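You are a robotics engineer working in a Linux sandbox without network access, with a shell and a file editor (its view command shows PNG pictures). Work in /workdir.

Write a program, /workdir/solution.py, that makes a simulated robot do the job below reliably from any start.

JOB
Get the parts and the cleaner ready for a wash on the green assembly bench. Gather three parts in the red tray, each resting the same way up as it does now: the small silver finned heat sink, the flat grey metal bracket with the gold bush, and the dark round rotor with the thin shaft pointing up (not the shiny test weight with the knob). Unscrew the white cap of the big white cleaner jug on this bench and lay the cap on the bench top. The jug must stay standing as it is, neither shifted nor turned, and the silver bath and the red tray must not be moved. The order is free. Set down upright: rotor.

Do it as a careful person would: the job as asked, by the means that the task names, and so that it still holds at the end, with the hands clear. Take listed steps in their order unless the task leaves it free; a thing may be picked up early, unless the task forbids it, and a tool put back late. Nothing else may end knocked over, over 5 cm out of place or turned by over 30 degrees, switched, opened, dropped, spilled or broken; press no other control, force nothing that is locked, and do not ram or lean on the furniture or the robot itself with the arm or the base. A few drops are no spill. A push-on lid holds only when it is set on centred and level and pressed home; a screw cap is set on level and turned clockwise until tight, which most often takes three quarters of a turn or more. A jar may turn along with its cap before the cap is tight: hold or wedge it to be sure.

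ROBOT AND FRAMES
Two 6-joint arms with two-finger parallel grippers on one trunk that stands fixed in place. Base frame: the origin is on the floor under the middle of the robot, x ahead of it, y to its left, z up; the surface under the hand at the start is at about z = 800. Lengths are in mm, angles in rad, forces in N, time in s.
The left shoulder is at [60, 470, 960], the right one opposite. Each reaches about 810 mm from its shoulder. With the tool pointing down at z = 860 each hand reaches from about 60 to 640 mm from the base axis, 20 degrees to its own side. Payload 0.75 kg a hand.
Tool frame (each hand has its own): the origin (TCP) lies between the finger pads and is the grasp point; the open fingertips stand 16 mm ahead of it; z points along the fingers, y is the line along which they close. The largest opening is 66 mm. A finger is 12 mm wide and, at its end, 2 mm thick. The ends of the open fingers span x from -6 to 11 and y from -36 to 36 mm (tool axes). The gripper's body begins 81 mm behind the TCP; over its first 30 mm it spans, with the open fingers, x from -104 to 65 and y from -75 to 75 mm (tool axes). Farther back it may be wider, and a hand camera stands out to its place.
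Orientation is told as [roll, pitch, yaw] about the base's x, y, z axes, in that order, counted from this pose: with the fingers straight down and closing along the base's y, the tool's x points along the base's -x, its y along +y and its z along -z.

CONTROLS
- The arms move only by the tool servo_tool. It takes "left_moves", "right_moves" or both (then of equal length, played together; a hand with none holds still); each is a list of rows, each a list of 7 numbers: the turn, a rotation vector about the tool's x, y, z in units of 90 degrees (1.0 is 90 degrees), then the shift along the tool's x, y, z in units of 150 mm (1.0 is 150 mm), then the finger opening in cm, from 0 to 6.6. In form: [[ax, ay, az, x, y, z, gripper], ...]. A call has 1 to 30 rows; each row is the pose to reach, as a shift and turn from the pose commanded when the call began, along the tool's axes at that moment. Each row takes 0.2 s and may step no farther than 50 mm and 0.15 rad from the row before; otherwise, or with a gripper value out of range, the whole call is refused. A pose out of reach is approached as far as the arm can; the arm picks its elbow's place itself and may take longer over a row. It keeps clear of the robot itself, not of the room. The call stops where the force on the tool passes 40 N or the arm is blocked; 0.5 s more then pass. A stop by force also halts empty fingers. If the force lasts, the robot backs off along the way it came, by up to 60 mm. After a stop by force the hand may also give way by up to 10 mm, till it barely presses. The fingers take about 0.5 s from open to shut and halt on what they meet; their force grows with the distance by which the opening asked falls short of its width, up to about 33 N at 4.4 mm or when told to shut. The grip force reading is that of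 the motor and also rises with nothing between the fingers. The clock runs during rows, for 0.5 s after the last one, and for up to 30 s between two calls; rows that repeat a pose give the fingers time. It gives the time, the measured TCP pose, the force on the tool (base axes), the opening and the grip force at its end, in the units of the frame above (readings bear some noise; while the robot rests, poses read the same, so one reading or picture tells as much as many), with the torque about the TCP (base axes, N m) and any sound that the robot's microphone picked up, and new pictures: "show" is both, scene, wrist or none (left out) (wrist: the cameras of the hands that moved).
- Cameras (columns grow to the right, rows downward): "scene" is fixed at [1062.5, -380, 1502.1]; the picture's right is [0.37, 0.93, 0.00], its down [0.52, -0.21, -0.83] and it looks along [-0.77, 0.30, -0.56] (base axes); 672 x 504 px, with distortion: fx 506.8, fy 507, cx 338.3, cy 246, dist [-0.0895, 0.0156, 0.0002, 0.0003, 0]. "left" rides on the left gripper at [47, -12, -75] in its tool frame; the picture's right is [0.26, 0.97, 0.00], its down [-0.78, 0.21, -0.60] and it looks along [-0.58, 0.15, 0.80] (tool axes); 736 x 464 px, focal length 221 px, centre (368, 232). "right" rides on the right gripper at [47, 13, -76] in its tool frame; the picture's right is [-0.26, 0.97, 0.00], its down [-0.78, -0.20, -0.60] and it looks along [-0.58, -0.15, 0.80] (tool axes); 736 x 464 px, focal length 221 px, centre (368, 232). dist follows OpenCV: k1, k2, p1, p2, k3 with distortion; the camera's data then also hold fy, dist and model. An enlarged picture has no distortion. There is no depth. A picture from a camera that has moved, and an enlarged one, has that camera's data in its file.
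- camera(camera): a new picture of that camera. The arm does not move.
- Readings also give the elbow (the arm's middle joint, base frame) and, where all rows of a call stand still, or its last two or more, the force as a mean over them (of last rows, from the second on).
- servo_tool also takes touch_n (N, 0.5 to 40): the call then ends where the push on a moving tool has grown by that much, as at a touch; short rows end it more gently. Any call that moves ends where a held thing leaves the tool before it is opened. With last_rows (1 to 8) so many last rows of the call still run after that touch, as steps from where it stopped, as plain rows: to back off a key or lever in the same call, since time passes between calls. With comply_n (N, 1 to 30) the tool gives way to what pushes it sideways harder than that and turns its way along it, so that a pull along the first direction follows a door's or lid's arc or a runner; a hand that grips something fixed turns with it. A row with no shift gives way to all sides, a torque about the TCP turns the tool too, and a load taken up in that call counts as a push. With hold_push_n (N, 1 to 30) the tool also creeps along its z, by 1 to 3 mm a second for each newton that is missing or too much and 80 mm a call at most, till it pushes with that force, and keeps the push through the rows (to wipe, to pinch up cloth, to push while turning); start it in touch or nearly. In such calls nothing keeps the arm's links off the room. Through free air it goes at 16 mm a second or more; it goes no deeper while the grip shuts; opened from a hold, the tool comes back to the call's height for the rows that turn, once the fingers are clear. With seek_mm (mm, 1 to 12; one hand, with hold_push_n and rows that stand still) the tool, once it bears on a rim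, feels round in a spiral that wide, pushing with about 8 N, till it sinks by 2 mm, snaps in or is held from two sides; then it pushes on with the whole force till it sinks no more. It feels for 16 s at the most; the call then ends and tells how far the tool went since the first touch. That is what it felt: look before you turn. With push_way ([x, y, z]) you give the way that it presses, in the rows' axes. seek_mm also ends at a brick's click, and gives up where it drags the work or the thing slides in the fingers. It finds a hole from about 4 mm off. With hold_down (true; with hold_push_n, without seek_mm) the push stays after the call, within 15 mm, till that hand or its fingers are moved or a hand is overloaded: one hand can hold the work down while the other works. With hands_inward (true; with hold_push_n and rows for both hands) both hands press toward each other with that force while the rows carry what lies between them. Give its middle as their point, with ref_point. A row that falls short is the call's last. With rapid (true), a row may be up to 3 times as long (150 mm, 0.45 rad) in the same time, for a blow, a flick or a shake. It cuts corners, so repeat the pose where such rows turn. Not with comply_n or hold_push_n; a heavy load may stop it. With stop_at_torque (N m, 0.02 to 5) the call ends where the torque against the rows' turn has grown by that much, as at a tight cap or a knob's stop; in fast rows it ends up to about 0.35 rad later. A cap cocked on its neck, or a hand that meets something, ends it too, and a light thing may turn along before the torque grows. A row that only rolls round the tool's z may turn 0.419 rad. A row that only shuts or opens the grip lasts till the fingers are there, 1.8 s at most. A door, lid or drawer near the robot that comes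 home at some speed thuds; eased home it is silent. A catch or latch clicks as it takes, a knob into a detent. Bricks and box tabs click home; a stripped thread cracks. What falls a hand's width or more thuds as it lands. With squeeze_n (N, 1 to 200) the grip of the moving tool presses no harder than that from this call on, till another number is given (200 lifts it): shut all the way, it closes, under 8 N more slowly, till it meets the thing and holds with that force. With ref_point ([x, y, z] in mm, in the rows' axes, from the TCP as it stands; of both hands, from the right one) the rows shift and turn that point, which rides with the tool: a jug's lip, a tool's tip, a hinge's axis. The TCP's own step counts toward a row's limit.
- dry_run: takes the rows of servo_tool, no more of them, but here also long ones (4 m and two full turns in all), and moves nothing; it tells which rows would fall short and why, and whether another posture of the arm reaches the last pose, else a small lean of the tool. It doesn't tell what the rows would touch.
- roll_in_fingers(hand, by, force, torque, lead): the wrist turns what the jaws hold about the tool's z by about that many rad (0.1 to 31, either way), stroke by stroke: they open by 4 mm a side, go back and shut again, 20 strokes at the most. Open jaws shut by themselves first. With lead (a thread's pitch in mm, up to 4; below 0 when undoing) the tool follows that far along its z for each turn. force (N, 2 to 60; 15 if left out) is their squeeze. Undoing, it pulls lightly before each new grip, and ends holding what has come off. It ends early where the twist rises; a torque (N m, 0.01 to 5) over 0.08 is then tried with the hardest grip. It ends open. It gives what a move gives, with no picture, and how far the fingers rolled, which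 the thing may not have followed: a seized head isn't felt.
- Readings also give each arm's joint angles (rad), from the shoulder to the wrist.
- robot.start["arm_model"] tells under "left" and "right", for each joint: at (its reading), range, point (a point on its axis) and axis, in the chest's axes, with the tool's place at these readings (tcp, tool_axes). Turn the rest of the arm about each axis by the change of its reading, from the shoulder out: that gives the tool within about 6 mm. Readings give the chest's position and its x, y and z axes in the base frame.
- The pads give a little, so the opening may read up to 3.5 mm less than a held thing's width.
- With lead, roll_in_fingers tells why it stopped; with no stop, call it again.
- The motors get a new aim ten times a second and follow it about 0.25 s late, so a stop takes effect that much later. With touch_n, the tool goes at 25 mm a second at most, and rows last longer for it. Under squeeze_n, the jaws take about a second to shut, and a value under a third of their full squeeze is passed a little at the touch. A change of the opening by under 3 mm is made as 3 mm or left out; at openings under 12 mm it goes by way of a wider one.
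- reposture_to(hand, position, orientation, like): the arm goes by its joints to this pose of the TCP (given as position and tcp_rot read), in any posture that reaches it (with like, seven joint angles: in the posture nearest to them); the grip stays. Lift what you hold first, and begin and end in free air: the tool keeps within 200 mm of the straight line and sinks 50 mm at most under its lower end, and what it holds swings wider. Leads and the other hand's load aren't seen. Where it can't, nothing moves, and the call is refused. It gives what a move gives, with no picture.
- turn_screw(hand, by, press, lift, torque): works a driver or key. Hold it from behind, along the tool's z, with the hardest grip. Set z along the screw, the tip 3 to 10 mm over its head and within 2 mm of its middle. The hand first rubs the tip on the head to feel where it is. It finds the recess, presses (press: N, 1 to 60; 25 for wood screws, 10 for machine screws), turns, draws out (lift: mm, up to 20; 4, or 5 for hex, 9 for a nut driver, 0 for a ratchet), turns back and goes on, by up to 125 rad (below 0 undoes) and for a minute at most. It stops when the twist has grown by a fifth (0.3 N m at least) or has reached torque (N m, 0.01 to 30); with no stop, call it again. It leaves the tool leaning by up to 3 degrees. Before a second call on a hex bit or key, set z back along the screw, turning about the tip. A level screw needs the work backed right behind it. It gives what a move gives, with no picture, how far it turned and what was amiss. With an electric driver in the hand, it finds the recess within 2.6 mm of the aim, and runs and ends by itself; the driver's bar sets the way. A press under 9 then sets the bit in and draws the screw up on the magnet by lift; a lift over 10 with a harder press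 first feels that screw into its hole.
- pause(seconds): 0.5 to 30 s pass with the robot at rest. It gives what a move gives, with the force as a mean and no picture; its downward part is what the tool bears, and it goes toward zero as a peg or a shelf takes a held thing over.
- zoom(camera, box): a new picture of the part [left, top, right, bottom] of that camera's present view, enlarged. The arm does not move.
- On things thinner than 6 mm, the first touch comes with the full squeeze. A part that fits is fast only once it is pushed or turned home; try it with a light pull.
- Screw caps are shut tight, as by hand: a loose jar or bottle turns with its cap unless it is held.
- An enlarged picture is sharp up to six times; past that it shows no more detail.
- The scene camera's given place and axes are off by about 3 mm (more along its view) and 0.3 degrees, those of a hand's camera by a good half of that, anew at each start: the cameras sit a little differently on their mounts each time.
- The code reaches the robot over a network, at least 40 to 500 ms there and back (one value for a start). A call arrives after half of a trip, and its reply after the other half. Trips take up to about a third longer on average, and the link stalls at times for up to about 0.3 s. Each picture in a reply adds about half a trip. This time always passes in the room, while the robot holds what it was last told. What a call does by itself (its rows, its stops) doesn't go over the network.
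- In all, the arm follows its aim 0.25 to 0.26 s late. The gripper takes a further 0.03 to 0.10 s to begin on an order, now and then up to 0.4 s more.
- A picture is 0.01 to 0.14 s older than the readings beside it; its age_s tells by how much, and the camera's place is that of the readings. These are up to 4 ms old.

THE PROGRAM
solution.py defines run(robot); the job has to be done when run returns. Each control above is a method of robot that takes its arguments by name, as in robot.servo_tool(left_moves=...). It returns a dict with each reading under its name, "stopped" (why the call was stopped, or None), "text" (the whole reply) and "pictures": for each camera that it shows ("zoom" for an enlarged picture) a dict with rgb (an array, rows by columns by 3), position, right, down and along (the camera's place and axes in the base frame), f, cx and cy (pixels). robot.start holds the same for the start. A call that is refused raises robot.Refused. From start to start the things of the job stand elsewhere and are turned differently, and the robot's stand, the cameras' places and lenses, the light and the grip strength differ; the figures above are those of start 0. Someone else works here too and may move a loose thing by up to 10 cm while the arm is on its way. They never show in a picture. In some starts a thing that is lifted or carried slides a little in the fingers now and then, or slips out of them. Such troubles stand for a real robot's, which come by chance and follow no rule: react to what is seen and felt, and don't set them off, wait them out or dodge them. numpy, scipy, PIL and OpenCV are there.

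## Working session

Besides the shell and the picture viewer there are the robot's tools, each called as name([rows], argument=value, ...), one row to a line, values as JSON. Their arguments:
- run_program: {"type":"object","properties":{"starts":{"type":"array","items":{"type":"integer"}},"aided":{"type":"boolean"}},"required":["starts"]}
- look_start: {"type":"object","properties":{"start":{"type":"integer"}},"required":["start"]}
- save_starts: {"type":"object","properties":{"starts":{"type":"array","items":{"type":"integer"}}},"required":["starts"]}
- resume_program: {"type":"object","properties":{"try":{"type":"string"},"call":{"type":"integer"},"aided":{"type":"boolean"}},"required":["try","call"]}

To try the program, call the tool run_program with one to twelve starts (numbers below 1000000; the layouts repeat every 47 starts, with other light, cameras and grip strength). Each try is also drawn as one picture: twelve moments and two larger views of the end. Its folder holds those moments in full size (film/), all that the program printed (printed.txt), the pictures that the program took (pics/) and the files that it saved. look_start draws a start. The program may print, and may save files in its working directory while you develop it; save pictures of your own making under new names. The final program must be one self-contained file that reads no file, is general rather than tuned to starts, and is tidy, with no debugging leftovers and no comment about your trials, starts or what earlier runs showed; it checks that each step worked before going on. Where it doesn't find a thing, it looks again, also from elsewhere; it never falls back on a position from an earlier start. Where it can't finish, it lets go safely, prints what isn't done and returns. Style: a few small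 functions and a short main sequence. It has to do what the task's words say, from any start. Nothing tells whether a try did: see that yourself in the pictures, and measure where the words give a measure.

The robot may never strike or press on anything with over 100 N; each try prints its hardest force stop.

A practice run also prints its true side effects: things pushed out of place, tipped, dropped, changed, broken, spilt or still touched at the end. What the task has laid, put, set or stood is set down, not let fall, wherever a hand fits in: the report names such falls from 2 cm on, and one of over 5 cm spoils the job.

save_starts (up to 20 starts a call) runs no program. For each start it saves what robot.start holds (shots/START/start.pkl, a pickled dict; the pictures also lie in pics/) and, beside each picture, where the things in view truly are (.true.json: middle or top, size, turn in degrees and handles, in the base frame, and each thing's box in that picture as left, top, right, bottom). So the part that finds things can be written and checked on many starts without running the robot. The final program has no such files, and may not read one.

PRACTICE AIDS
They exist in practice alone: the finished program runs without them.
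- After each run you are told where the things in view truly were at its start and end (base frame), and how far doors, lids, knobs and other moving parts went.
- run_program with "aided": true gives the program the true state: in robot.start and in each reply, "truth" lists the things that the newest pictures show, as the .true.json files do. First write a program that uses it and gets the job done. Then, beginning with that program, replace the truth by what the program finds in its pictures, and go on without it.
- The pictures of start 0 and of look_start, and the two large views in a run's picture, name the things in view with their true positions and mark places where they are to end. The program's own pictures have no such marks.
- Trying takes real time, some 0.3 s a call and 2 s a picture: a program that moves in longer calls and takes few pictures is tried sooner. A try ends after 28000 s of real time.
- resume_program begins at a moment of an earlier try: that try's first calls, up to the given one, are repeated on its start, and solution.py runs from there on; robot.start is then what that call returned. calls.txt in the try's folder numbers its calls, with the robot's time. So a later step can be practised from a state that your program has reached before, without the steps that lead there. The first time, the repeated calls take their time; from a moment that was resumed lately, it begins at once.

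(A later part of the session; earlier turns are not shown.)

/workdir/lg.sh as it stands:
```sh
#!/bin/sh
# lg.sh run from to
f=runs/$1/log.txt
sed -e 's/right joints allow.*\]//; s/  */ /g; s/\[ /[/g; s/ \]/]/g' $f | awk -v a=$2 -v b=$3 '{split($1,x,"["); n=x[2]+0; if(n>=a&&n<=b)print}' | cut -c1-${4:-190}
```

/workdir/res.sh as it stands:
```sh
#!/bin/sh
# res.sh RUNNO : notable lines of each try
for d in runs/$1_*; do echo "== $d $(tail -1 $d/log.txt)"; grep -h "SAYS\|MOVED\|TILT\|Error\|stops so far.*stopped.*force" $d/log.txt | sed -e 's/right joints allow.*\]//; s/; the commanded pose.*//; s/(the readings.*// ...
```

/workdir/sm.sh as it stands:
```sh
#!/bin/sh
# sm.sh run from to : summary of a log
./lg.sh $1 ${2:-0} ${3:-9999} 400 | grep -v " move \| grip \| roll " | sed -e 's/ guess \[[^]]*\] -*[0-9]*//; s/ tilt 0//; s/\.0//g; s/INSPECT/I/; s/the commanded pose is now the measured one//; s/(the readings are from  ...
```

run_program(starts=[13,1,3,7,16,17,19,20,21,22], aided=true)

```text
start 13: the program ran to its end; ended at 238 s after 153 calls; force stops 0; side effects: none; picture: runs/025_start13/film.png
truly, at the start (base frame, mm): heat sink middle [402.0, -307.0, 811.0], turned 81.0 degrees; tray middle [417.0, -41.0, 811.0], turned -178.0 degrees; bracket middle [493.0, -434.0, 811.0], turned 98.0 degrees; magnet rotor middle [645.0, -439.0, 825.0], turned -169.0 degrees; cleaner jug middle [399.0, 195.0, 997.0], turned 0.0 degrees; assembly bench top top [654.0, 400.0, 800.0], turned -90.0 degrees; cleaner jug cap middle [354.0, 195.0, 1108.0], turned 0.0 degrees; bracket bush middle [493.0, -434.0, 823.0], slid to 0.0 (shut 0.0, open 8.0); ultrasonic bath middle [395.0, 199.0, 890.0], turned 0.0 degrees
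truly, at the end (base frame, mm): heat sink middle [362.0, -50.0, 815.0], turned 0.0 degrees; tray middle [417.0, -41.0, 811.0], turned -177.0 degrees; bracket middle [426.0, -47.0, 815.0], turned -90.0 degrees; magnet rotor middle [500.0, -46.0, 829.0], turned 142.0 degrees; cleaner jug middle [399.0, 197.0, 997.0], turned -1.0 degrees; assembly bench top top [654.0, 400.0, 800.0], turned -90.0 degrees; cleaner jug cap middle [367.0, 421.0, 811.0], turned -161.0 degrees; ultrasonic bath middle [395.0, 199.0, 890.0], turned 0.0 degrees
truly, parts that move: bracket bush slides from 0 (shut) to 8 (open) mm: 0 at the start, 0 to 0 on the way, 0 at the end; ultrasonic bath timer knob turns from 0 (shut) to 270 (open) degrees: 0 at the start, 0 to 0 on the way, 0 at the end; ultrasonic bath power button slides from 0 (shut) to 2 (open) mm: -0 at the start, -0 to -0 on the way, -0 at the end; control unit screw slides from 0 (shut) to 6 (open) mm: 0 at the start, 0 to 6 on the way, 6 at the end; control unit lid turns from 0 (shut) to 110 (open) degrees: -0 at the start, -0 to -0 on the way, -0 at the end; control unit lid turns from 0 (shut) to 110 (open) degrees: -0 at the start, -0 to -0 on the way, -0 at the end; control unit lid turns from 0 (shut) to 110 (open) degrees: -0 at the start, -0 to -0 on the way, -0 at the end; connector pin row slides from 0 (shut) to 6 (open) mm: 0 at the start, 0 to 0 on the way, 0 at the end

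start 1: the program ran to its end; ended at 275 s after 159 calls; force stops 0; side effects: none; picture: runs/025_start1/film.png
truly, at the start (base frame, mm): heat sink middle [483.0, -299.0, 811.0], turned 101.0 degrees; tray middle [438.0, 43.0, 811.0], turned 124.0 degrees; bracket middle [640.0, -258.0, 811.0], turned -2.0 degrees; magnet rotor middle [611.0, -44.0, 825.0], turned -99.0 degrees; cleaner jug middle [449.0, 352.0, 997.0], turned 0.0 degrees; assembly bench top top [704.0, 550.0, 800.0], turned -90.0 degrees; cleaner jug cap middle [404.0, 352.0, 1108.0], turned 0.0 degrees; ultrasonic bath middle [445.0, 355.0, 890.0], turned 0.0 degrees
truly, at the end (base frame, mm): heat sink middle [400.0, 43.0, 815.0], turned 29.0 degrees; tray middle [438.0, 43.0, 811.0], turned 124.0 degrees; bracket middle [473.0, -7.0, 815.0], turned 61.0 degrees; magnet rotor middle [447.0, 93.0, 829.0], turned -71.0 degrees; cleaner jug middle [448.0, 351.0, 997.0], turned 1.0 degrees; assembly bench top top [704.0, 550.0, 800.0], turned -90.0 degrees; ultrasonic bath middle [445.0, 355.0, 890.0], turned 0.0 degrees; cleaner jug cap middle [427.0, 591.0, 811.0], turned -141.0 degrees
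truly, parts that move: control unit lid turns from 0 (shut) to 110 (open) degrees: -0 at the start, -0 to -0 on the way, -0 at the end; control unit screw slides from 0 (shut) to 6 (open) mm: 6 at the start, 6 to 6 on the way, 6 at the end; control unit lid turns from 0 (shut) to 110 (open) degrees: -0 at the start, -0 to -0 on the way, -0 at the end; control unit lid turns from 0 (shut) to 110 (open) degrees: -0 at the start, -0 to -0 on the way, -0 at the end; bracket bush slides from 0 (shut) to 8 (open) mm: 0 at the start, 0 to 0 on the way, 0 at the end; connector pin row slides from 0 (shut) to 6 (open) mm: 0 at the start, 0 to 0 on the way, 0 at the end; ultrasonic bath timer knob turns from 0 (shut) to 270 (open) degrees: 0 at the start, 0 to 0 on the way, 0 at the end; ultrasonic bath power button slides from 0 (shut) to 2 (open) mm: -0 at the start, -0 to -0 on the way, -0 at the end

start 3: the program ran to its end; ended at 573 s after 447 calls; force stops 0; side effects: none; picture: runs/025_start3/film.png
truly, at the start (base frame, mm): heat sink middle [401.0, -349.0, 811.0], turned -156.0 degrees; tray middle [478.0, 27.0, 811.0], turned 180.0 degrees; bracket middle [559.0, -241.0, 811.0], turned -22.0 degrees; magnet rotor middle [615.0, -116.0, 825.0], turned 161.0 degrees; cleaner jug middle [449.0, 261.0, 997.0], turned 0.0 degrees; assembly bench top top [704.0, 450.0, 800.0], turned -90.0 degrees; cleaner jug cap middle [404.0, 261.0, 1108.0], turned 0.0 degrees; ultrasonic bath middle [445.0, 265.0, 890.0], turned 0.0 degrees
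truly, at the end (base frame, mm): heat sink middle [429.0, -14.0, 815.0], turned -89.0 degrees; tray middle [478.0, 27.0, 811.0], turned 180.0 degrees; bracket middle [531.0, -79.0, 823.0], turned 8.0 degrees; magnet rotor middle [418.0, 62.0, 829.0], turned -150.0 degrees; cleaner jug middle [449.0, 261.0, 997.0], turned 0.0 degrees; assembly bench top top [704.0, 450.0, 800.0], turned -90.0 degrees; ultrasonic bath middle [445.0, 265.0, 890.0], turned 0.0 degrees
truly, parts that move: ultrasonic bath timer knob turns from 0 (shut) to 270 (open) degrees: 0 at the start, 0 to 0 on the way, 0 at the end; ultrasonic bath power button slides from 0 (shut) to 2 (open) mm: -0 at the start, -0 to -0 on the way, -0 at the end; control unit screw slides from 0 (shut) to 6 (open) mm: 0 at the start, 0 to 6 on the way, 6 at the end; control unit lid turns from 0 (shut) to 110 (open) degrees: -0 at the start, -0 to -0 on the way, -0 at the end; bracket bush slides from 0 (shut) to 8 (open) mm: 0 at the start, 0 to 0 on the way, 0 at the end; connector pin row slides from 0 (shut) to 6 (open) mm: 0 at the start, 0 to 0 on the way, 0 at the end; control unit lid turns from 0 (shut) to 110 (open) degrees: -0 at the start, -0 to -0 on the way, -0 at the end; control unit lid turns from 0 (shut) to 110 (open) degrees: -0 at the start, -0 to -0 on the way, -0 at the end
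gather: stopped in row 5 (right hand): the held thing left the tool; the commanded pose is now the measured one
gather: stopped in row 7 (right hand): the held thing left the tool; the commanded pose is now the measured one
gather: stopped in row 7 (right hand): the held thing left the tool; the commanded pose is now the measured one
gather: not found: bracket
gather: not found: bracket
gather: not found: bracket
gather: not found: bracket
gather: not found: bracket
Not done: the bracket is not known to be in its place.

start 7: the program ran to its end; ended at 251 s after 190 calls; force stops 0; side effects: none; picture: runs/025_start7/film.png
truly, at the start (base frame, mm): heat sink middle [523.0, -164.0, 811.0], turned -77.0 degrees; tray middle [455.0, 62.0, 811.0], turned 81.0 degrees; bracket middle [557.0, -311.0, 811.0], turned -115.0 degrees; magnet rotor middle [731.0, -336.0, 825.0], turned -173.0 degrees; cleaner jug middle [499.0, 294.0, 997.0], turned 0.0 degrees; assembly bench top top [754.0, 400.0, 800.0], turned -90.0 degrees; cleaner jug cap middle [454.0, 294.0, 1108.0], turned 0.0 degrees; ultrasonic bath middle [495.0, 298.0, 890.0], turned 0.0 degrees; bracket bush middle [557.0, -311.0, 823.0], slid to 0.0 (shut 0.0, open 8.0)
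truly, at the end (base frame, mm): heat sink middle [436.0, -8.0, 815.0], turned -120.0 degrees; tray middle [455.0, 62.0, 811.0], turned 81.0 degrees; bracket middle [459.0, 75.0, 815.0], turned -166.0 degrees; magnet rotor middle [503.0, 23.0, 829.0], turned 171.0 degrees; cleaner jug middle [499.0, 295.0, 997.0], turned 0.0 degrees; assembly bench top top [754.0, 400.0, 800.0], turned -90.0 degrees; ultrasonic bath middle [495.0, 298.0, 890.0], turned 0.0 degrees; cleaner jug cap middle [467.0, 525.0, 811.0], turned -155.0 degrees
truly, parts that move: bracket bush slides from 0 (shut) to 8 (open) mm: 0 at the start, 0 to 0 on the way, 0 at the end; ultrasonic bath timer knob turns from 0 (shut) to 270 (open) degrees: 0 at the start, 0 to 0 on the way, 0 at the end; ultrasonic bath power button slides from 0 (shut) to 2 (open) mm: -0 at the start, -0 to -0 on the way, -0 at the end; control unit screw slides from 0 (shut) to 6 (open) mm: 0 at the start, 0 to 6 on the way, 0 at the end; control unit lid turns from 0 (shut) to 110 (open) degrees: -0 at the start, -0 to -0 on the way, -0 at the end; connector pin row slides from 0 (shut) to 6 (open) mm: 0 at the start, 0 to 0 on the way, 0 at the end; ioniser power switch turns from 0 (shut) to 90 (open) degrees: 0 at the start, 0 to 0 on the way, 0 at the end; ioniser rotor turns from 0 (shut) to 360 (open) degrees: -0 at the start, -0 to -0 on the way, -0 at the end
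gather: stopped in row 5 (right hand): the held thing left the tool; the commanded pose is now the measured one

start 16: the program ran to its end; ended at 232 s after 171 calls; force stops 3, the hardest at 40 N; side effects: none; picture: runs/025_start16/film.png
truly, at the start (base frame, mm): heat sink middle [381.0, -295.0, 811.0], turned -144.0 degrees; tray middle [454.0, 36.0, 811.0], turned -148.0 degrees; bracket middle [519.0, -276.0, 811.0], turned -95.0 degrees; magnet rotor middle [711.0, -137.0, 825.0], turned 14.0 degrees; cleaner jug middle [449.0, 341.0, 997.0], turned 0.0 degrees; assembly bench top top [704.0, 550.0, 800.0], turned -90.0 degrees; cleaner jug cap middle [404.0, 341.0, 1108.0], turned 0.0 degrees; ultrasonic bath middle [445.0, 345.0, 890.0], turned 0.0 degrees; bracket bush middle [519.0, -276.0, 823.0], slid to 0.0 (shut 0.0, open 8.0)
truly, at the end (base frame, mm): heat sink middle [413.0, -7.0, 815.0], turned -118.0 degrees; tray middle [454.0, 36.0, 811.0], turned -148.0 degrees; bracket middle [453.0, 66.0, 815.0], turned -117.0 degrees; magnet rotor middle [527.0, 63.0, 829.0], turned 44.0 degrees; cleaner jug middle [449.0, 342.0, 997.0], turned 0.0 degrees; assembly bench top top [704.0, 550.0, 800.0], turned -90.0 degrees; ultrasonic bath middle [445.0, 345.0, 890.0], turned 0.0 degrees; cleaner jug cap middle [413.0, 581.0, 811.0], turned -154.0 degrees
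truly, parts that move: bracket bush slides from 0 (shut) to 8 (open) mm: 0 at the start, 0 to 0 on the way, 0 at the end; control unit lid turns from 0 (shut) to 110 (open) degrees: -0 at the start, -0 to -0 on the way, -0 at the end; control unit screw slides from 0 (shut) to 6 (open) mm: 6 at the start, 6 to 6 on the way, 6 at the end; control unit lid turns from 0 (shut) to 110 (open) degrees: -0 at the start, -0 to -0 on the way, -0 at the end; control unit lid turns from 0 (shut) to 110 (open) degrees: -0 at the start, -0 to -0 on the way, -0 at the end; connector pin row slides from 0 (shut) to 6 (open) mm: 0 at the start, 0 to 0 on the way, 0 at the end; ioniser power switch turns from 0 (shut) to 90 (open) degrees: 0 at the start, 0 to 0 on the way, 0 at the end; ultrasonic bath timer knob turns from 0 (shut) to 270 (open) degrees: 0 at the start, 0 to 0 on the way, 0 at the end

start 17: the program ran to its end; ended at 251 s after 150 calls; force stops 0; side effects: none; picture: runs/025_start17/film.png
truly, at the start (base frame, mm): heat sink middle [303.0, -266.0, 811.0], turned 150.0 degrees; tray middle [426.0, -18.0, 811.0], turned 11.0 degrees; bracket middle [506.0, -285.0, 811.0], turned -179.0 degrees; magnet rotor middle [470.0, -151.0, 825.0], turned 3.0 degrees; cleaner jug middle [399.0, 291.0, 997.0], turned 0.0 degrees; assembly bench top top [654.0, 500.0, 800.0], turned -90.0 degrees; cleaner jug cap middle [354.0, 291.0, 1108.0], turned 0.0 degrees; ultrasonic bath middle [395.0, 295.0, 890.0], turned 0.0 degrees; bracket bush middle [506.0, -285.0, 823.0], slid to 0.0 (shut 0.0, open 8.0); ultrasonic bath timer knob middle [429.0, 198.0, 832.0], turned to 0.0 degrees (shut 0.0, open 270.0)
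truly, at the end (base frame, mm): heat sink middle [363.0, -19.0, 815.0], turned -135.0 degrees; tray middle [426.0, -18.0, 811.0], turned 11.0 degrees; bracket middle [472.0, 4.0, 815.0], turned -120.0 degrees; magnet rotor middle [409.0, -59.0, 829.0], turned 61.0 degrees; cleaner jug middle [399.0, 291.0, 997.0], turned 0.0 degrees; assembly bench top top [654.0, 500.0, 800.0], turned -90.0 degrees; ultrasonic bath middle [395.0, 294.0, 890.0], turned 0.0 degrees; cleaner jug cap middle [351.0, 518.0, 811.0], turned -148.0 degrees; ultrasonic bath timer knob middle [429.0, 198.0, 832.0], turned to 0.0 degrees (shut 0.0, open 270.0)
truly, parts that move: bracket bush slides from 0 (shut) to 8 (open) mm: 0 at the start, 0 to 0 on the way, 0 at the end; ultrasonic bath timer knob turns from 0 (shut) to 270 (open) degrees: 0 at the start, 0 to 0 on the way, 0 at the end; ultrasonic bath power button slides from 0 (shut) to 2 (open) mm: -0 at the start, -0 to -0 on the way, -0 at the end; control unit screw slides from 0 (shut) to 6 (open) mm: 0 at the start, 0 to 6 on the way, 6 at the end; control unit lid turns from 0 (shut) to 110 (open) degrees: -0 at the start, -0 to -0 on the way, -0 at the end; control unit lid turns from 0 (shut) to 110 (open) degrees: -0 at the start, -0 to -0 on the way, -0 at the end; control unit lid turns from 0 (shut) to 110 (open) degrees: -0 at the start, -0 to -0 on the way, -0 at the end; connector pin row slides from 0 (shut) to 6 (open) mm: 0 at the start, 0 to 0 on the way, 0 at the end

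start 19: the program ran to its end; ended at 217 s after 183 calls; force stops 2, the hardest at 40 N; side effects: none; picture: runs/025_start19/film.png
truly, at the start (base frame, mm): heat sink middle [451.0, -191.0, 811.0], turned 117.0 degrees; tray middle [429.0, -20.0, 811.0], turned -14.0 degrees; bracket middle [429.0, -275.0, 811.0], turned 17.0 degrees; magnet rotor middle [619.0, -192.0, 825.0], turned -12.0 degrees; cleaner jug middle [449.0, 269.0, 997.0], turned 0.0 degrees; assembly bench top top [704.0, 450.0, 800.0], turned -90.0 degrees; cleaner jug cap middle [404.0, 270.0, 1108.0], turned 0.0 degrees; ultrasonic bath middle [445.0, 273.0, 890.0], turned 0.0 degrees; bracket bush middle [429.0, -275.0, 823.0], slid to 0.0 (shut 0.0, open 8.0)
truly, at the end (base frame, mm): heat sink middle [455.0, -55.0, 815.0], turned 59.0 degrees; tray middle [429.0, -20.0, 811.0], turned -14.0 degrees; bracket middle [377.0, -15.0, 815.0], turned 60.0 degrees; magnet rotor middle [472.0, 1.0, 829.0], turned 48.0 degrees; cleaner jug middle [450.0, 268.0, 997.0], turned 0.0 degrees; assembly bench top top [704.0, 450.0, 800.0], turned -90.0 degrees; ultrasonic bath middle [445.0, 272.0, 890.0], turned 0.0 degrees
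truly, parts that move: bracket bush slides from 0 (shut) to 8 (open) mm: 0 at the start, 0 to 0 on the way, 0 at the end; ultrasonic bath timer knob turns from 0 (shut) to 270 (open) degrees: 0 at the start, 0 to 0 on the way, 0 at the end; ultrasonic bath power button slides from 0 (shut) to 2 (open) mm: -0 at the start, -0 to -0 on the way, -0 at the end; control unit screw slides from 0 (shut) to 6 (open) mm: 0 at the start, 0 to 6 on the way, 0 at the end; control unit lid turns from 0 (shut) to 110 (open) degrees: -0 at the start, -0 to -0 on the way, -0 at the end; control unit lid turns from 0 (shut) to 110 (open) degrees: -0 at the start, -0 to -0 on the way, -0 at the end; control unit lid turns from 0 (shut) to 110 (open) degrees: -0 at the start, -0 to -0 on the way, -0 at the end; connector pin row slides from 0 (shut) to 6 (open) mm: 0 at the start, 0 to 0 on the way, 0 at the end

start 20: the program ran to its end; ended at 198 s after 151 calls; force stops 0; side effects: none; picture: runs/025_start20/film.png
truly, at the start (base frame, mm): heat sink middle [430.0, -274.0, 811.0], turned 7.0 degrees; tray middle [425.0, -10.0, 811.0], turned -166.0 degrees; bracket middle [448.0, -200.0, 811.0], turned 171.0 degrees; magnet rotor middle [614.0, -305.0, 825.0], turned -91.0 degrees; cleaner jug middle [399.0, 245.0, 997.0], turned 0.0 degrees; assembly bench top top [654.0, 450.0, 800.0], turned -90.0 degrees; cleaner jug cap middle [354.0, 245.0, 1108.0], turned 0.0 degrees; ultrasonic bath middle [395.0, 249.0, 890.0], turned 0.0 degrees
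truly, at the end (base frame, mm): heat sink middle [386.0, -52.0, 815.0], turned 16.0 degrees; tray middle [425.0, -10.0, 811.0], turned -166.0 degrees; bracket middle [473.0, -4.0, 815.0], turned -164.0 degrees; magnet rotor middle [371.0, 8.0, 829.0], turned 13.0 degrees; cleaner jug middle [399.0, 246.0, 997.0], turned 0.0 degrees; assembly bench top top [654.0, 450.0, 800.0], turned -90.0 degrees; cleaner jug cap middle [357.0, 472.0, 811.0], turned -170.0 degrees; ultrasonic bath middle [395.0, 249.0, 890.0], turned 0.0 degrees
truly, parts that move: ultrasonic bath timer knob turns from 0 (shut) to 270 (open) degrees: 0 at the start, 0 to 0 on the way, 0 at the end; ultrasonic bath power button slides from 0 (shut) to 2 (open) mm: -0 at the start, -0 to -0 on the way, -0 at the end; control unit screw slides from 0 (shut) to 6 (open) mm: 0 at the start, 0 to 6 on the way, 6 at the end; control unit lid turns from 0 (shut) to 110 (open) degrees: -0 at the start, -0 to -0 on the way, -0 at the end; control unit lid turns from 0 (shut) to 110 (open) degrees: -0 at the start, -0 to -0 on the way, -0 at the end; control unit lid turns from 0 (shut) to 110 (open) degrees: -0 at the start, -0 to -0 on the way, -0 at the end; bracket bush slides from 0 (shut) to 8 (open) mm: 0 at the start, 0 to 0 on the way, 0 at the end; connector pin row slides from 0 (shut) to 6 (open) mm: 0 at the start, 0 to 0 on the way, 0 at the end

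start 21: the program ran to its end; ended at 279 s after 171 calls; force stops 0; side effects: none; picture: runs/025_start21/film.png
truly, at the start (base frame, mm): heat sink middle [392.0, -330.0, 811.0], turned 121.0 degrees; tray middle [460.0, -82.0, 811.0], turned 161.0 degrees; bracket middle [638.0, -316.0, 811.0], turned 80.0 degrees; magnet rotor middle [743.0, -294.0, 825.0], turned 10.0 degrees; cleaner jug middle [449.0, 213.0, 997.0], turned 0.0 degrees; assembly bench top top [704.0, 400.0, 800.0], turned -90.0 degrees; cleaner jug cap middle [404.0, 213.0, 1108.0], turned 0.0 degrees; ultrasonic bath middle [445.0, 217.0, 890.0], turned 0.0 degrees
truly, at the end (base frame, mm): heat sink middle [415.0, -96.0, 815.0], turned 148.0 degrees; tray middle [460.0, -82.0, 811.0], turned 161.0 degrees; bracket middle [508.0, -104.0, 815.0], turned 44.0 degrees; magnet rotor middle [465.0, -57.0, 829.0], turned 70.0 degrees; cleaner jug middle [448.0, 213.0, 997.0], turned 1.0 degrees; assembly bench top top [704.0, 400.0, 800.0], turned -90.0 degrees; cleaner jug cap middle [400.0, 447.0, 811.0], turned -167.0 degrees; ultrasonic bath middle [445.0, 217.0, 890.0], turned 0.0 degrees
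truly, parts that move: ultrasonic bath timer knob turns from 0 (shut) to 270 (open) degrees: 0 at the start, 0 to 0 on the way, 0 at the end; ultrasonic bath power button slides from 0 (shut) to 2 (open) mm: -0 at the start, -0 to -0 on the way, -0 at the end; control unit screw slides from 0 (shut) to 6 (open) mm: 0 at the start, 0 to 6 on the way, 6 at the end; control unit lid turns from 0 (shut) to 110 (open) degrees: -0 at the start, -0 to -0 on the way, -0 at the end; bracket bush slides from 0 (shut) to 8 (open) mm: 0 at the start, 0 to 0 on the way, 0 at the end; connector pin row slides from 0 (shut) to 6 (open) mm: 0 at the start, 0 to 0 on the way, 0 at the end; ioniser power switch turns from 0 (shut) to 90 (open) degrees: 0 at the start, 0 to 0 on the way, 0 at the end; ioniser rotor turns from 0 (shut) to 360 (open) degrees: -0 at the start, -0 to -0 on the way, -0 at the end

start 22: the program ran to its end; ended at 249 s after 154 calls; force stops 2, the hardest at 40 N; side effects: none; picture: runs/025_start22/film.png
truly, at the start (base frame, mm): heat sink middle [329.0, -318.0, 811.0], turned 22.0 degrees; tray middle [416.0, -33.0, 811.0], turned -20.0 degrees; bracket middle [559.0, -433.0, 811.0], turned -143.0 degrees; magnet rotor middle [489.0, -218.0, 825.0], turned -7.0 degrees; cleaner jug middle [399.0, 183.0, 997.0], turned 0.0 degrees; assembly bench top top [654.0, 400.0, 800.0], turned -90.0 degrees; cleaner jug cap middle [354.0, 183.0, 1108.0], turned 0.0 degrees; ultrasonic bath middle [395.0, 186.0, 890.0], turned 0.0 degrees; bracket bush middle [559.0, -433.0, 823.0], slid to 0.0 (shut 0.0, open 8.0)
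truly, at the end (base frame, mm): heat sink middle [455.0, -79.0, 815.0], turned 75.0 degrees; tray middle [416.0, -33.0, 811.0], turned -20.0 degrees; bracket middle [377.0, -31.0, 815.0], turned 180.0 degrees; magnet rotor middle [468.0, -20.0, 829.0], turned -21.0 degrees; cleaner jug middle [399.0, 183.0, 997.0], turned 0.0 degrees; assembly bench top top [654.0, 400.0, 800.0], turned -90.0 degrees; cleaner jug cap middle [358.0, 415.0, 811.0], turned 176.0 degrees; ultrasonic bath middle [395.0, 186.0, 890.0], turned 0.0 degrees
truly, parts that move: bracket bush slides from 0 (shut) to 8 (open) mm: 0 at the start, 0 to 0 on the way, 0 at the end; ultrasonic bath timer knob turns from 0 (shut) to 270 (open) degrees: 0 at the start, 0 to 0 on the way, 0 at the end; ultrasonic bath power button slides from 0 (shut) to 2 (open) mm: -0 at the start, -0 to -0 on the way, -0 at the end; control unit screw slides from 0 (shut) to 6 (open) mm: 0 at the start, 0 to 6 on the way, 0 at the end; control unit lid turns from 0 (shut) to 110 (open) degrees: -0 at the start, -0 to -0 on the way, -0 at the end; control unit lid turns from 0 (shut) to 110 (open) degrees: -0 at the start, -0 to -0 on the way, -0 at the end; control unit lid turns from 0 (shut) to 110 (open) degrees: -0 at the start, -0 to -0 on the way, -0 at the end; connector pin row slides from 0 (shut) to 6 (open) mm: 0 at the start, 0 to 0 on the way, 0 at the end
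```

```bash
cd /workdir && ./res.sh 025; ./sm.sh 025_start3 60 260 170
```

```text
== runs/025_start1 [159 275s] END
== runs/025_start13 [153 238s] END
== runs/025_start16 [171 232s] END
[81 115s] TEXT / stops so far: 1, the hardest at 40 N / stopped in row 2 (right hand): the force on the tool passed its limit at 40 N 
[82 117s] TEXT / stops so far: 2, the hardest at 40 N / stopped in row 5 (right hand): the force on the tool passed its limit at 40 N 
[84 120s] TEXT / stops so far: 3, the hardest at 40 N / stopped in row 5 (right hand): the force on the tool passed its limit at 40 N 
== runs/025_start17 [150 251s] END
[13 17s] MOVED cleaner jug [399, 292, 997] 0 [399, 290, 997] 1
== runs/025_start19 [183 217s] END
[54 58s] MOVED cleaner jug [448, 269, 997] 1 [450, 268, 997] 0
[169 200s] TEXT / stops so far: 1, the hardest at 40 N / stopped in row 2 (right hand): the force on the tool passed its limit at 40 N 
[170 201s] TEXT / stops so far: 2, the hardest at 40 N / stopped in row 4 (right hand): the force on the tool passed its limit at 40 N 
== runs/025_start20 [151 198s] END
== runs/025_start21 [171 278s] END
== runs/025_start22 [154 248s] END
[29 48s] MOVED cleaner jug [399, 183, 997] 0 [399, 185, 997] 0
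[30 50s] MOVED cleaner jug [399, 185, 997] 0 [399, 183, 997] 0
[114 186s] TEXT / stops so far: 1, the hardest at 40 N / stopped in row 2 (right hand): the force on the tool passed its limit at 40 N 
[115 187s] TEXT / stops so far: 2, the hardest at 40 N / stopped in row 4 (right hand): the force on the tool passed its limit at 40 N 
== runs/025_start3 [447 573s] END
[77 118s] SAYS gather: stopped in row 5 (right hand): the held thing left the tool
[139 206s] SAYS gather: stopped in row 7 (right hand): the held thing left the tool
[199 292s] SAYS gather: stopped in row 7 (right hand): the held thing left the tool
[249 340s] SAYS gather: not found: bracket
[300 396s] SAYS gather: not found: bracket
[346 450s] SAYS gather: not found: bracket
[395 503s] SAYS gather: not found: bracket
[442 556s] SAYS gather: not found: bracket
[447 573s] SAYS Not done: the bracket is not known to be in its place.
== runs/025_start7 [190 251s] END
[133 185s] SAYS gather: stopped in row 5 (right hand): the held thing left the tool
[61 91s] FIND heat sink [0.89, 0.85] [401.4 -347.9 800.] 24 true [401, -349, 811] -156
[63 91s] FIND rotor [0.89, 0.84] [615.8 -116. 800.] 0 true [615, -116, 825] 161
[64 91s] TRAY [0.95] False
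[67 104s] I 5 heat sink [0.89] [401.8 -348.4 797.2] 23 true [401, -349, 811] -156 skew [-1.7 0.5 2.1]
[67 104s] PLAN heat sink angle 0 lean 0.22 spot [438.7 -11.8 801.] 90 clear 91 11
[69 106s] I 6 heat sink [0.88] [402.6 -348.2 796.] 22 true [401, -349, 811] -156 skew [-0.8 1.4 2.1]
[76 115s] CARRY 54
[77 118s] TEXT / stopped in row 5 (right hand): the held thing left the tool; 
[77 118s] SAYS gather: stopped in row 5 (right hand): the held thing left the tool; 
[84 125s] FIND tray [0.95, 0.95] [479.1 27.8 800.] 179 true [478, 27, 811] 180
[87 131s] I 7 tray [0.95] [479.2 27.4 797.] 179 true [478, 27, 811] 180 skew [-2.1 -0. 2.1]
[91 136s] FIND bracket [0.82, 0.8] [559.9 -241.7 800.] 158 true [559, -241, 811] -22
[93 136s] FIND heat sink [0.89, 0.84] [408.9 -344.7 800.] 18 true [408, -345, 811] -162
[95 136s] FIND rotor [0.89, 0.84] [615.9 -116.4 800.] 0 true [615, -116, 825] 161
[96 136s] TRAY [0.95] False
[99 148s] I 8 rotor [0.85, 0.85, 0.85, 0.85, 0.85] [615.6 -117.7 800.] 0 true [615, -116, 825] 161 skew [-2.2 0.8 2.1]
[99 148s] PLAN rotor angle 45 lean 0.55 spot [419.5 58. 801.] 45 clear 26 13
[101 151s] I 9 rotor [0.8, 0.79, 0.81, 0.81, 0.79] [616.8 -118. 799.1] 0 true [615, -116, 825] 161 skew [-2.2 1.3 2.1]
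[108 161s] CARRY 54
[112 167s] TRAY [0.89] False
[119 176s] I 10 rotor [0.76, 0.76, 0.77, 0.76, 0.76] [419.5 57.9 803.7] 45 true [418, 61, 829] -150 skew [-3. 0.7 2.1]
[124 183s] FIND bracket [0.82, 0.8] [559.9 -241.7 800.] 158 true [559, -241, 811] -22
[126 183s] FIND heat sink [0.89, 0.84] [408.9 -344.7 800.] 18 true [408, -345, 811] -162
[127 183s] TRAY [0.95] False
[130 192s] I 11 bracket [0.92] [561.5 -243.9 797.4] 158 true [559, -241, 811] -22 skew [-1.7 0.4 2.1]
[130 192s] PLAN bracket angle 180 lean 0.66 spot [529.3 36.9 801.] -120 clear 49 15
[133 196s] I 12 bracket [0.83] [561.6 -244.4 797.2] 157 true [559, -241, 811] -22 skew [-1.7 0.6 2.1]
[137 201s] CARRY 54
[139 206s] TEXT / stopped in row 7 (right hand): the held thing left the tool; 
[139 206s] SAYS gather: stopped in row 7 (right hand): the held thing left the tool; 
[146 214s] FIND tray [0.95, 0.95] [479.1 27.3 800.] 179 true [478, 27, 811] 180
[150 221s] I 13 tray [0.95] [479.3 27.4 796.8] 179 true [478, 27, 811] 180 skew [-2.1 0. 2.1]
[151 221s] I 14 rotor [0.84, 0.84, 0.85, 0.84, 0.84] [415.5 54.1 802.8] 45 true [418, 61, 829] -150 skew [-2.5 1.3 2.1]
[155 227s] FIND bracket [0.85, 0.8] [544.7 -132.5 800.] 12 true [543, -132, 811] 12
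[157 227s] FIND heat sink [0.89, 0.84] [409.1 -344.7 800.] 18 true [408, -345, 811] -162
[158 227s] TRAY [0.95] False
[162 237s] I 15 heat sink [0.9] [409.6 -345.3 796.9] 17 true [408, -345, 811] -162 skew [-1.9 0.7 2.1]
[162 237s] PLAN heat sink angle 0 lean 0.22 spot [428.9 -12.1 800.8] 90 clear 103 11
[165 240s] I 16 heat sink [0.87] [410.6 -345. 795.8] 16 true [408, -345, 811] -162 skew [-0.5 1.3 2.1]
[170 248s] CARRY 54
[173 253s] TRAY [0.85] False
[180 262s] I 17 heat sink [0.84] [427.5 -14.5 801.] 90 true [429, -14, 815] -89 skew [-1. 1. 2.1]
[185 270s] FIND bracket [0.85, 0.8] [544.7 -132.5 800.] 12 true [543, -132, 811] 12
[186 270s] TRAY [0.95] False
[190 278s] I 18 bracket [0.92] [545.9 -133.2 798.5] 11 true [543, -132, 811] 12 skew [-2. -0.1 2.1]
[190 278s] PLAN bracket angle 14 lean 0.55 spot [519.2 17. 800.8] 45 clear 26 16
[192 280s] I 19 bracket [0.76, 0.76, 0.76, 0.76, 0.76] [546.3 -133.8 798.6] 11 true [543, -132, 811] 12 skew [-2. 0.2 2.1]
[196 287s] CARRY 54
[199 292s] TEXT / stopped in row 7 (right hand): the held thing left the tool; 
[199 292s] SAYS gather: stopped in row 7 (right hand): the held thing left the tool; 
[206 301s] FIND tray [0.84, 0.83] [479.4 27.3 800.] -1 true [478, 27, 811] 180
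[210 308s] I 20 tray [0.83] [479. 27.5 797.1] -1 true [478, 27, 811] 180 skew [-2.1 -0.1 2.]
[211 308s] I 21 heat sink [0.88] [431.9 -17.3 796.9] 91 true [429, -14, 815] -89 skew [-3.1 0.8 2.]
[212 308s] I 22 rotor [0.84, 0.84, 0.85, 0.84, 0.84] [415.6 53.7 802.9] 45 true [418, 62, 829] -150 skew [-2.6 1.3 2.1]
[223 314s] FIND bracket [0.56, 0.37, 0.36, 0.36, 0.46, 0.37, 0.35, 0.49, 0.38] False true [531, -79, 823] 8 tilt 23
[249 340s] FIND bracket [0.33, 0.51, 0.46, 0.39, 0.32, 0.46, 0.31, 0.57, 0.38, 0.36, 0.36, 0.45] False true [531, -79, 823] 8 tilt 23
[249 340s] SAYS gather: not found: bracket
[256 357s] FIND tray [0.84, 0.83] [479. 27.5 800.] -1 true [478, 27, 811] 180
[260 364s] I 23 tray [0.84] [479.6 27.4 796.9] -1 true [478, 27, 811] 180 skew [-2.2 -0. 2.]
```

View /workdir/runs/025_start3/film.png

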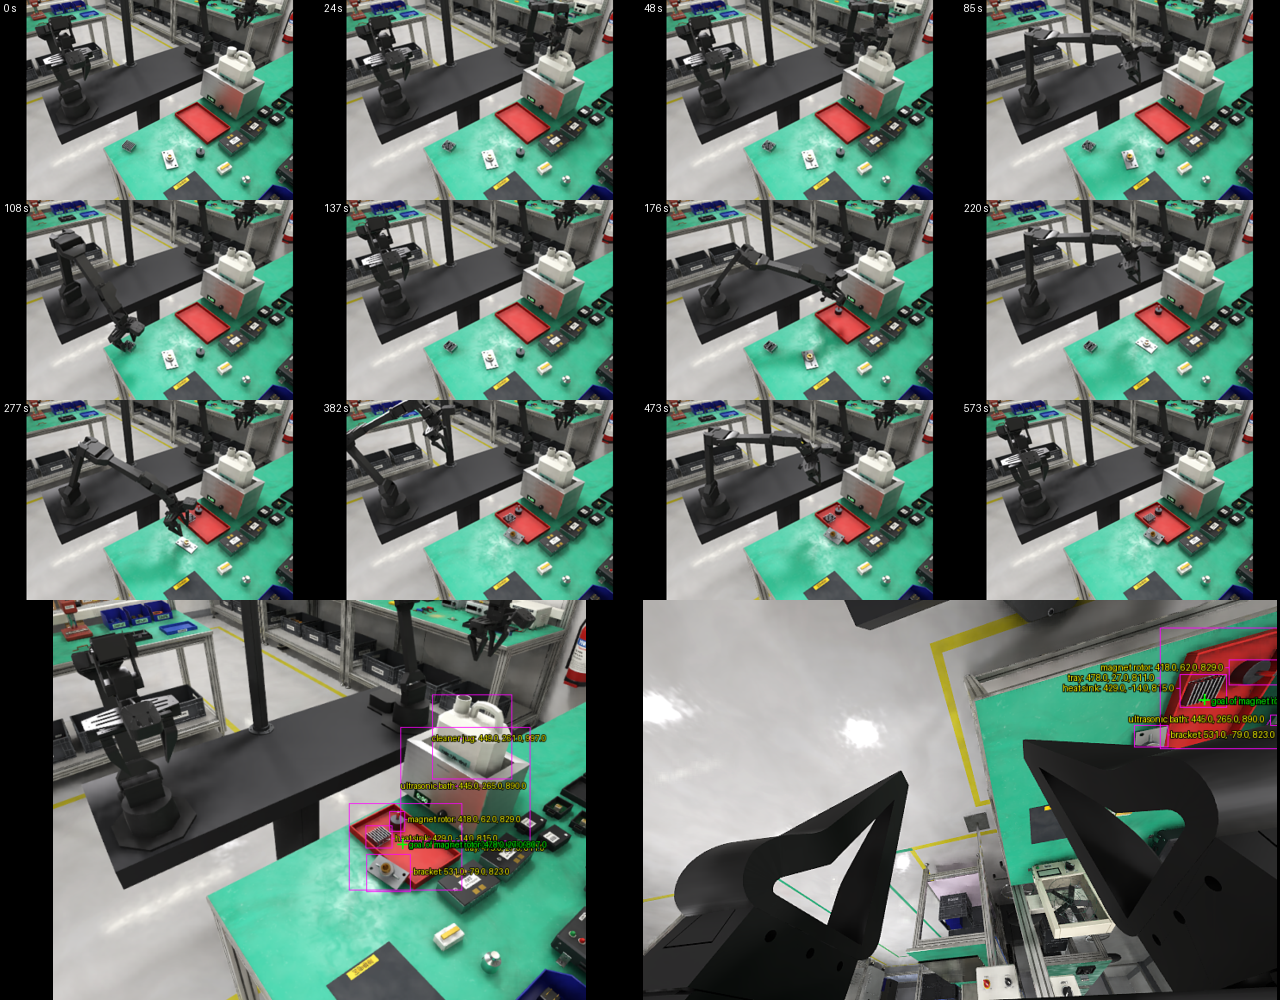

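```bash
cd /workdir && ./lg.sh 025_start3 69 80; ./lg.sh 025_start3 133 142; ./lg.sh 025_start3 192 203; ./lg.sh 025_start7 126 136; sed -n '72,80p;134,141p;194,201p' runs/025_start3/calls.txt | cut -c1-200
```

```text
[69 106s] INSPECT 6 heat sink [0.88] [402.6 -348.2 796.] 22 guess [401.8 -348.4 797.2] 23 true [401.0, -349.0, 811.0] -156.0 tilt 0 skew [-0.8 1.4 2.1]
[70 108s] move r [403.2 -348. 825.4] err [0.3 -3. 0.6] [0.1 0.1 -0.2] F [3. -1. 8.] g 66.0 q [0.3 0.2 2.2 0. 0.5 -0.1] 
[71 109s] move r [403.2 -348. 825.4] err [3. -0.2 1.7] [0.1 -0.5 -0.3] F [-11. -5. 3.] g 66.0 q [0.3 0.2 2.2 0. 0.5 -0.] 
[72 110s] move r [403.2 -348. 825.4] err [-3.9 -0.6 -2.2] [-0.2 0.7 0.1] F [-4. -1. 4.] g 66.0 q [0.3 0.2 2.2 0. 0.5 -0.1] 
[73 111s] move r [403.2 -348. 825.4] err [0.3 -2.5 -0.6] [-0. 0.2 -0.4] F [-8. -3. 2.] g 66.0 q [0.3 0.2 2.2 0. 0.5 -0.1] 
[74 112s] grip 60 -> 60.0 [404.8 -350.6 825.1] F [-7. -2. 2.]
[75 114s] move r [403.2 -348. 820.4] err [1.4 -0.3 1.2] [0.1 -0.4 0.3] F [3. -0. 7.] g 60.0 q [0.3 0.2 2.2 0. 0.5 -0.1] 
[76 115s] grip 0 -> 39.2 [404.3 -348. 821.3] F [-3. -2. 7.]
[76 115s] CARRY 54
[77 118s] TEXT / stopped in row 5 (right hand): the held thing left the tool; the commanded pose is now the measured one
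[77 118s] move r [404.3 -348. 874.4] err [0. -0.2 2.] [0. -0.2 0.1] F [-1. 1. 1.] g 0.0 q [0.3 0.1 2.2 0. 0.6 -0.] stopped in row 5 (right hand): the held thing left the tool; the commanded 
[77 118s] SAYS gather: stopped in row 5 (right hand): the held thing left the tool; the commanded pose is now the measured one
[78 119s] grip 14 -> 14.0 [404.2 -347.9 876.4] F [3. 3. 1.]
[79 120s] move r [404.2 -347.9 931.4] err [0. -0.6 1.6] [0.1 -0.6 0.2] F [0. -1. -9.] g 14.0 q [0.3 -0. 2.1 0. 0.8 -0.] 
[80 122s] grip 66 -> 66.0 [405.1 -348.6 933.8] F [0. -2. -8.]
[133 196s] INSPECT 12 bracket [0.83] [561.6 -244.4 797.2] 157 guess [561.5 -243.9 797.4] 158 true [559.0, -241.0, 811.0] -22.0 tilt 0 skew [-1.7 0.6 2.1]
[134 198s] move r [558.8 -243.2 826.8] err [-0.7 -0.9 -0.9] [-0.2 -0. -0.1] F [-13. -8. 4.] g 66.0 q [0.6 0.7 1.5 -0.8 0.8 1.6] 
[135 199s] grip 44 -> 44.0 [558.9 -243.7 826.] F [-14. -8. 4.]
[136 200s] move r [558.8 -243.2 821.8] err [1.3 -0.2 2.8] [-0.1 -0.4 -0.2] F [-13. -8. 8.] g 43.8 q [0.6 0.7 1.5 -0.8 0.8 1.6] 
[137 201s] grip 0 -> 34.2 [561. -243.1 824.9] F [-10. -6. 6.]
[137 201s] CARRY 54
[138 203s] move r [561. -243.1 875.8] err [-1.9 0.5 -2.8] [0.6 0.6 -0.6] F [-1. -0. -10.] g 34.2 q [0.6 0.6 1.5 -0.7 0.8 1.5] 
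[139 206s] TEXT / stopped in row 7 (right hand): the held thing left the tool; the commanded pose is now the measured one
[139 206s] move r [527.8 34.4 875.6] err [14.2 -119.7 -4.] [0.2 -0. -35.9] F [-2. -3. -1.] g 0.0 q [0.7 0.7 1.4 -0.4 0.5 0.7] stopped in row 7 (right hand): the held thing left the tool; the
[139 206s] SAYS gather: stopped in row 7 (right hand): the held thing left the tool; the commanded pose is now the measured one
[140 207s] grip 14 -> 14.0 [542.1 -85.3 871.7] F [-3. -1. -1.]
[141 208s] move r [542.1 -85.3 926.7] err [-0.9 0.6 6.6] [0.6 -0. -0.1] F [-0. -1. -9.] g 14.0 q [0.7 0.6 1.3 -0.3 0.6 0.6] 
[142 210s] grip 66 -> 66.0 [541.8 -83.5 936.4] F [9. 9. -4.]
[192 280s] INSPECT 19 bracket [0.76, 0.76, 0.76, 0.76, 0.76] [546.3 -133.8 798.6] 11 guess [545.9 -133.2 798.5] 11 true [543.0, -132.0, 811.0] 12.0 tilt 0 skew [-2. 0.2 2.1]
[193 283s] move r [544.5 -134.7 828.4] err [-1.5 1.2 -0.9] [0. 0.2 -0.2] F [-14. -10. 4.] g 66.0 q [0.6 0.7 1.5 -0.2 0.5 0.4] 
[194 284s] grip 44 -> 44.0 [544.4 -133. 828.] F [-15. -10. 4.]
[195 285s] move r [544.5 -134.7 823.4] err [0.9 1.6 2.8] [0.4 -0.4 -0.1] F [3. 5. 9.] g 44.0 q [0.6 0.7 1.5 -0.2 0.5 0.4] 
[196 287s] grip 0 -> 35.2 [545.8 -133.4 826.3] F [2. 4. 8.]
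[196 287s] CARRY 54
[197 288s] move r [545.8 -133.4 877.4] err [-1.5 -3. -13.2] [-0.9 0.9 -0.1] F [-1. 0. -12.] g 35.2 q [0.6 0.6 1.4 -0.2 0.6 0.3] 
[198 290s] move r [545.8 -133.4 877.4] err [-2. 2.1 -2.9] [-0.2 0.7 0.] F [-1. -0. -11.] g 35.2 q [0.6 0.6 1.4 -0.2 0.6 0.3] 
[199 292s] TEXT / stopped in row 7 (right hand): the held thing left the tool; the commanded pose is now the measured one
[199 292s] move r [518.2 15.2 875.6] err [3.6 -14.4 -2.1] [-0.4 -0.5 -3.6] F [10. 9. 4.] g 0.0 q [0.8 0.8 1. 0.2 0.8 -0.2] stopped in row 7 (right hand): the held thing left the tool; the co
[199 292s] SAYS gather: stopped in row 7 (right hand): the held thing left the tool; the commanded pose is now the measured one
[200 293s] grip 14 -> 14.0 [522. 0.3 873.3] F [1. 1. -0.]
[201 295s] move r [522. 0.3 928.3] err [0.4 -0.8 0.7] [-0.1 -0.2 -0.2] F [0. 0. -9.] g 14.0 q [0.8 0.8 0.9 0.1 0.9 -0.2] 
[202 296s] grip 66 -> 65.6 [522.8 0.4 933.7] F [-3. -2. -8.]
[203 300s] move r [300.3 -469.5 1158.5] err [-5.2 -4.3 6.3] [1.1 -1.4 -0.4] F [2. 1. -8.] g 65.6 q [-0.1 -0.4 1.6 0.1 1.9 0.] 
[126 177s] move r [523. -170.7 850.3] err [-0.2 -2.7 -0.7] [-0.2 0. 0.1] F [4. 2. 6.] g 66.0 q [0.5 0.7 1.2 0.2 1.2 -1.3] 
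[127 177s] INSPECT 12 heat sink [0.88] [522.5 -163.8 795.8] 104 guess [521.6 -165. 796.7] 103 true [523.0, -164.0, 811.0] -77.0 tilt 0 skew [2.6 1.5 2.1]
[128 178s] move r [522.3 -163.2 825.2] err [3.4 -0.4 3.] [0.6 -0.7 -0.5] F [-8. -6. 3.] g 66.0 q [0.5 0.8 1.2 0.2 1.1 -1.3] 
[129 179s] move r [522.3 -163.2 825.2] err [1.6 -0.8 -0.1] [0.1 -0.2 -0.3] F [-11. -6. 2.] g 66.0 q [0.5 0.8 1.2 0.2 1.1 -1.3] 
[130 180s] grip 60 -> 60.1 [523.6 -164.1 825.] F [-12. -8. 2.]
[131 181s] move r [522.3 -163.2 820.2] err [-2.5 -1.3 -3.] [-0.4 0.4 0.1] F [3. 2. 5.] g 60.1 q [0.5 0.8 1.2 0.2 1.1 -1.3] 
[132 183s] grip 0 -> 39.0 [520.2 -164.4 816.8] F [5. 2. 7.]
[132 183s] CARRY 58
[133 185s] TEXT / stopped in row 5 (right hand): the held thing left the tool; the commanded pose is now the measured one
[133 185s] move r [520.2 -164.4 878.2] err [-0.4 0.3 3.5] [0.1 -0.5 -0.1] F [-4. -4. -1.] g 0.0 q [0.5 0.7 1.1 0.2 1.2 -1.3] stopped in row 5 (right hand): the held thing left the tool; the 
[133 185s] SAYS gather: stopped in row 5 (right hand): the held thing left the tool; the commanded pose is now the measured one
[134 186s] grip 14 -> 14.0 [519.8 -164.1 881.8] F [-7. -4. -1.]
[135 187s] move r [519.8 -164.1 936.8] err [0.2 1.6 11.8] [1.1 -0.7 -0.3] F [-1. -0. -9.] g 14.0 q [0.5 0.6 1. 0.2 1.4 -1.3] 
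[136 188s] grip 66 -> 65.8 [520.8 -162.9 950.9] F [-2. -1. -9.]
72 110.0 s servo_tool
73 111.3 s servo_tool
74 112.4 s servo_tool
75 113.6 s servo_tool
76 115.2 s servo_tool
77 117.5 s servo_tool
78 118.7 s servo_tool
79 120.3 s servo_tool
80 121.7 s servo_tool
134 197.6 s servo_tool
135 198.7 s servo_tool
136 199.9 s servo_tool
137 201.1 s servo_tool
138 202.8 s servo_tool
139 205.7 s servo_tool
140 206.8 s servo_tool
141 208.4 s servo_tool
194 283.7 s servo_tool
195 284.9 s servo_tool
196 286.6 s servo_tool
197 288.3 s servo_tool
198 289.5 s servo_tool
199 291.9 s servo_tool
200 293.1 s servo_tool
201 294.8 s servo_tool
```

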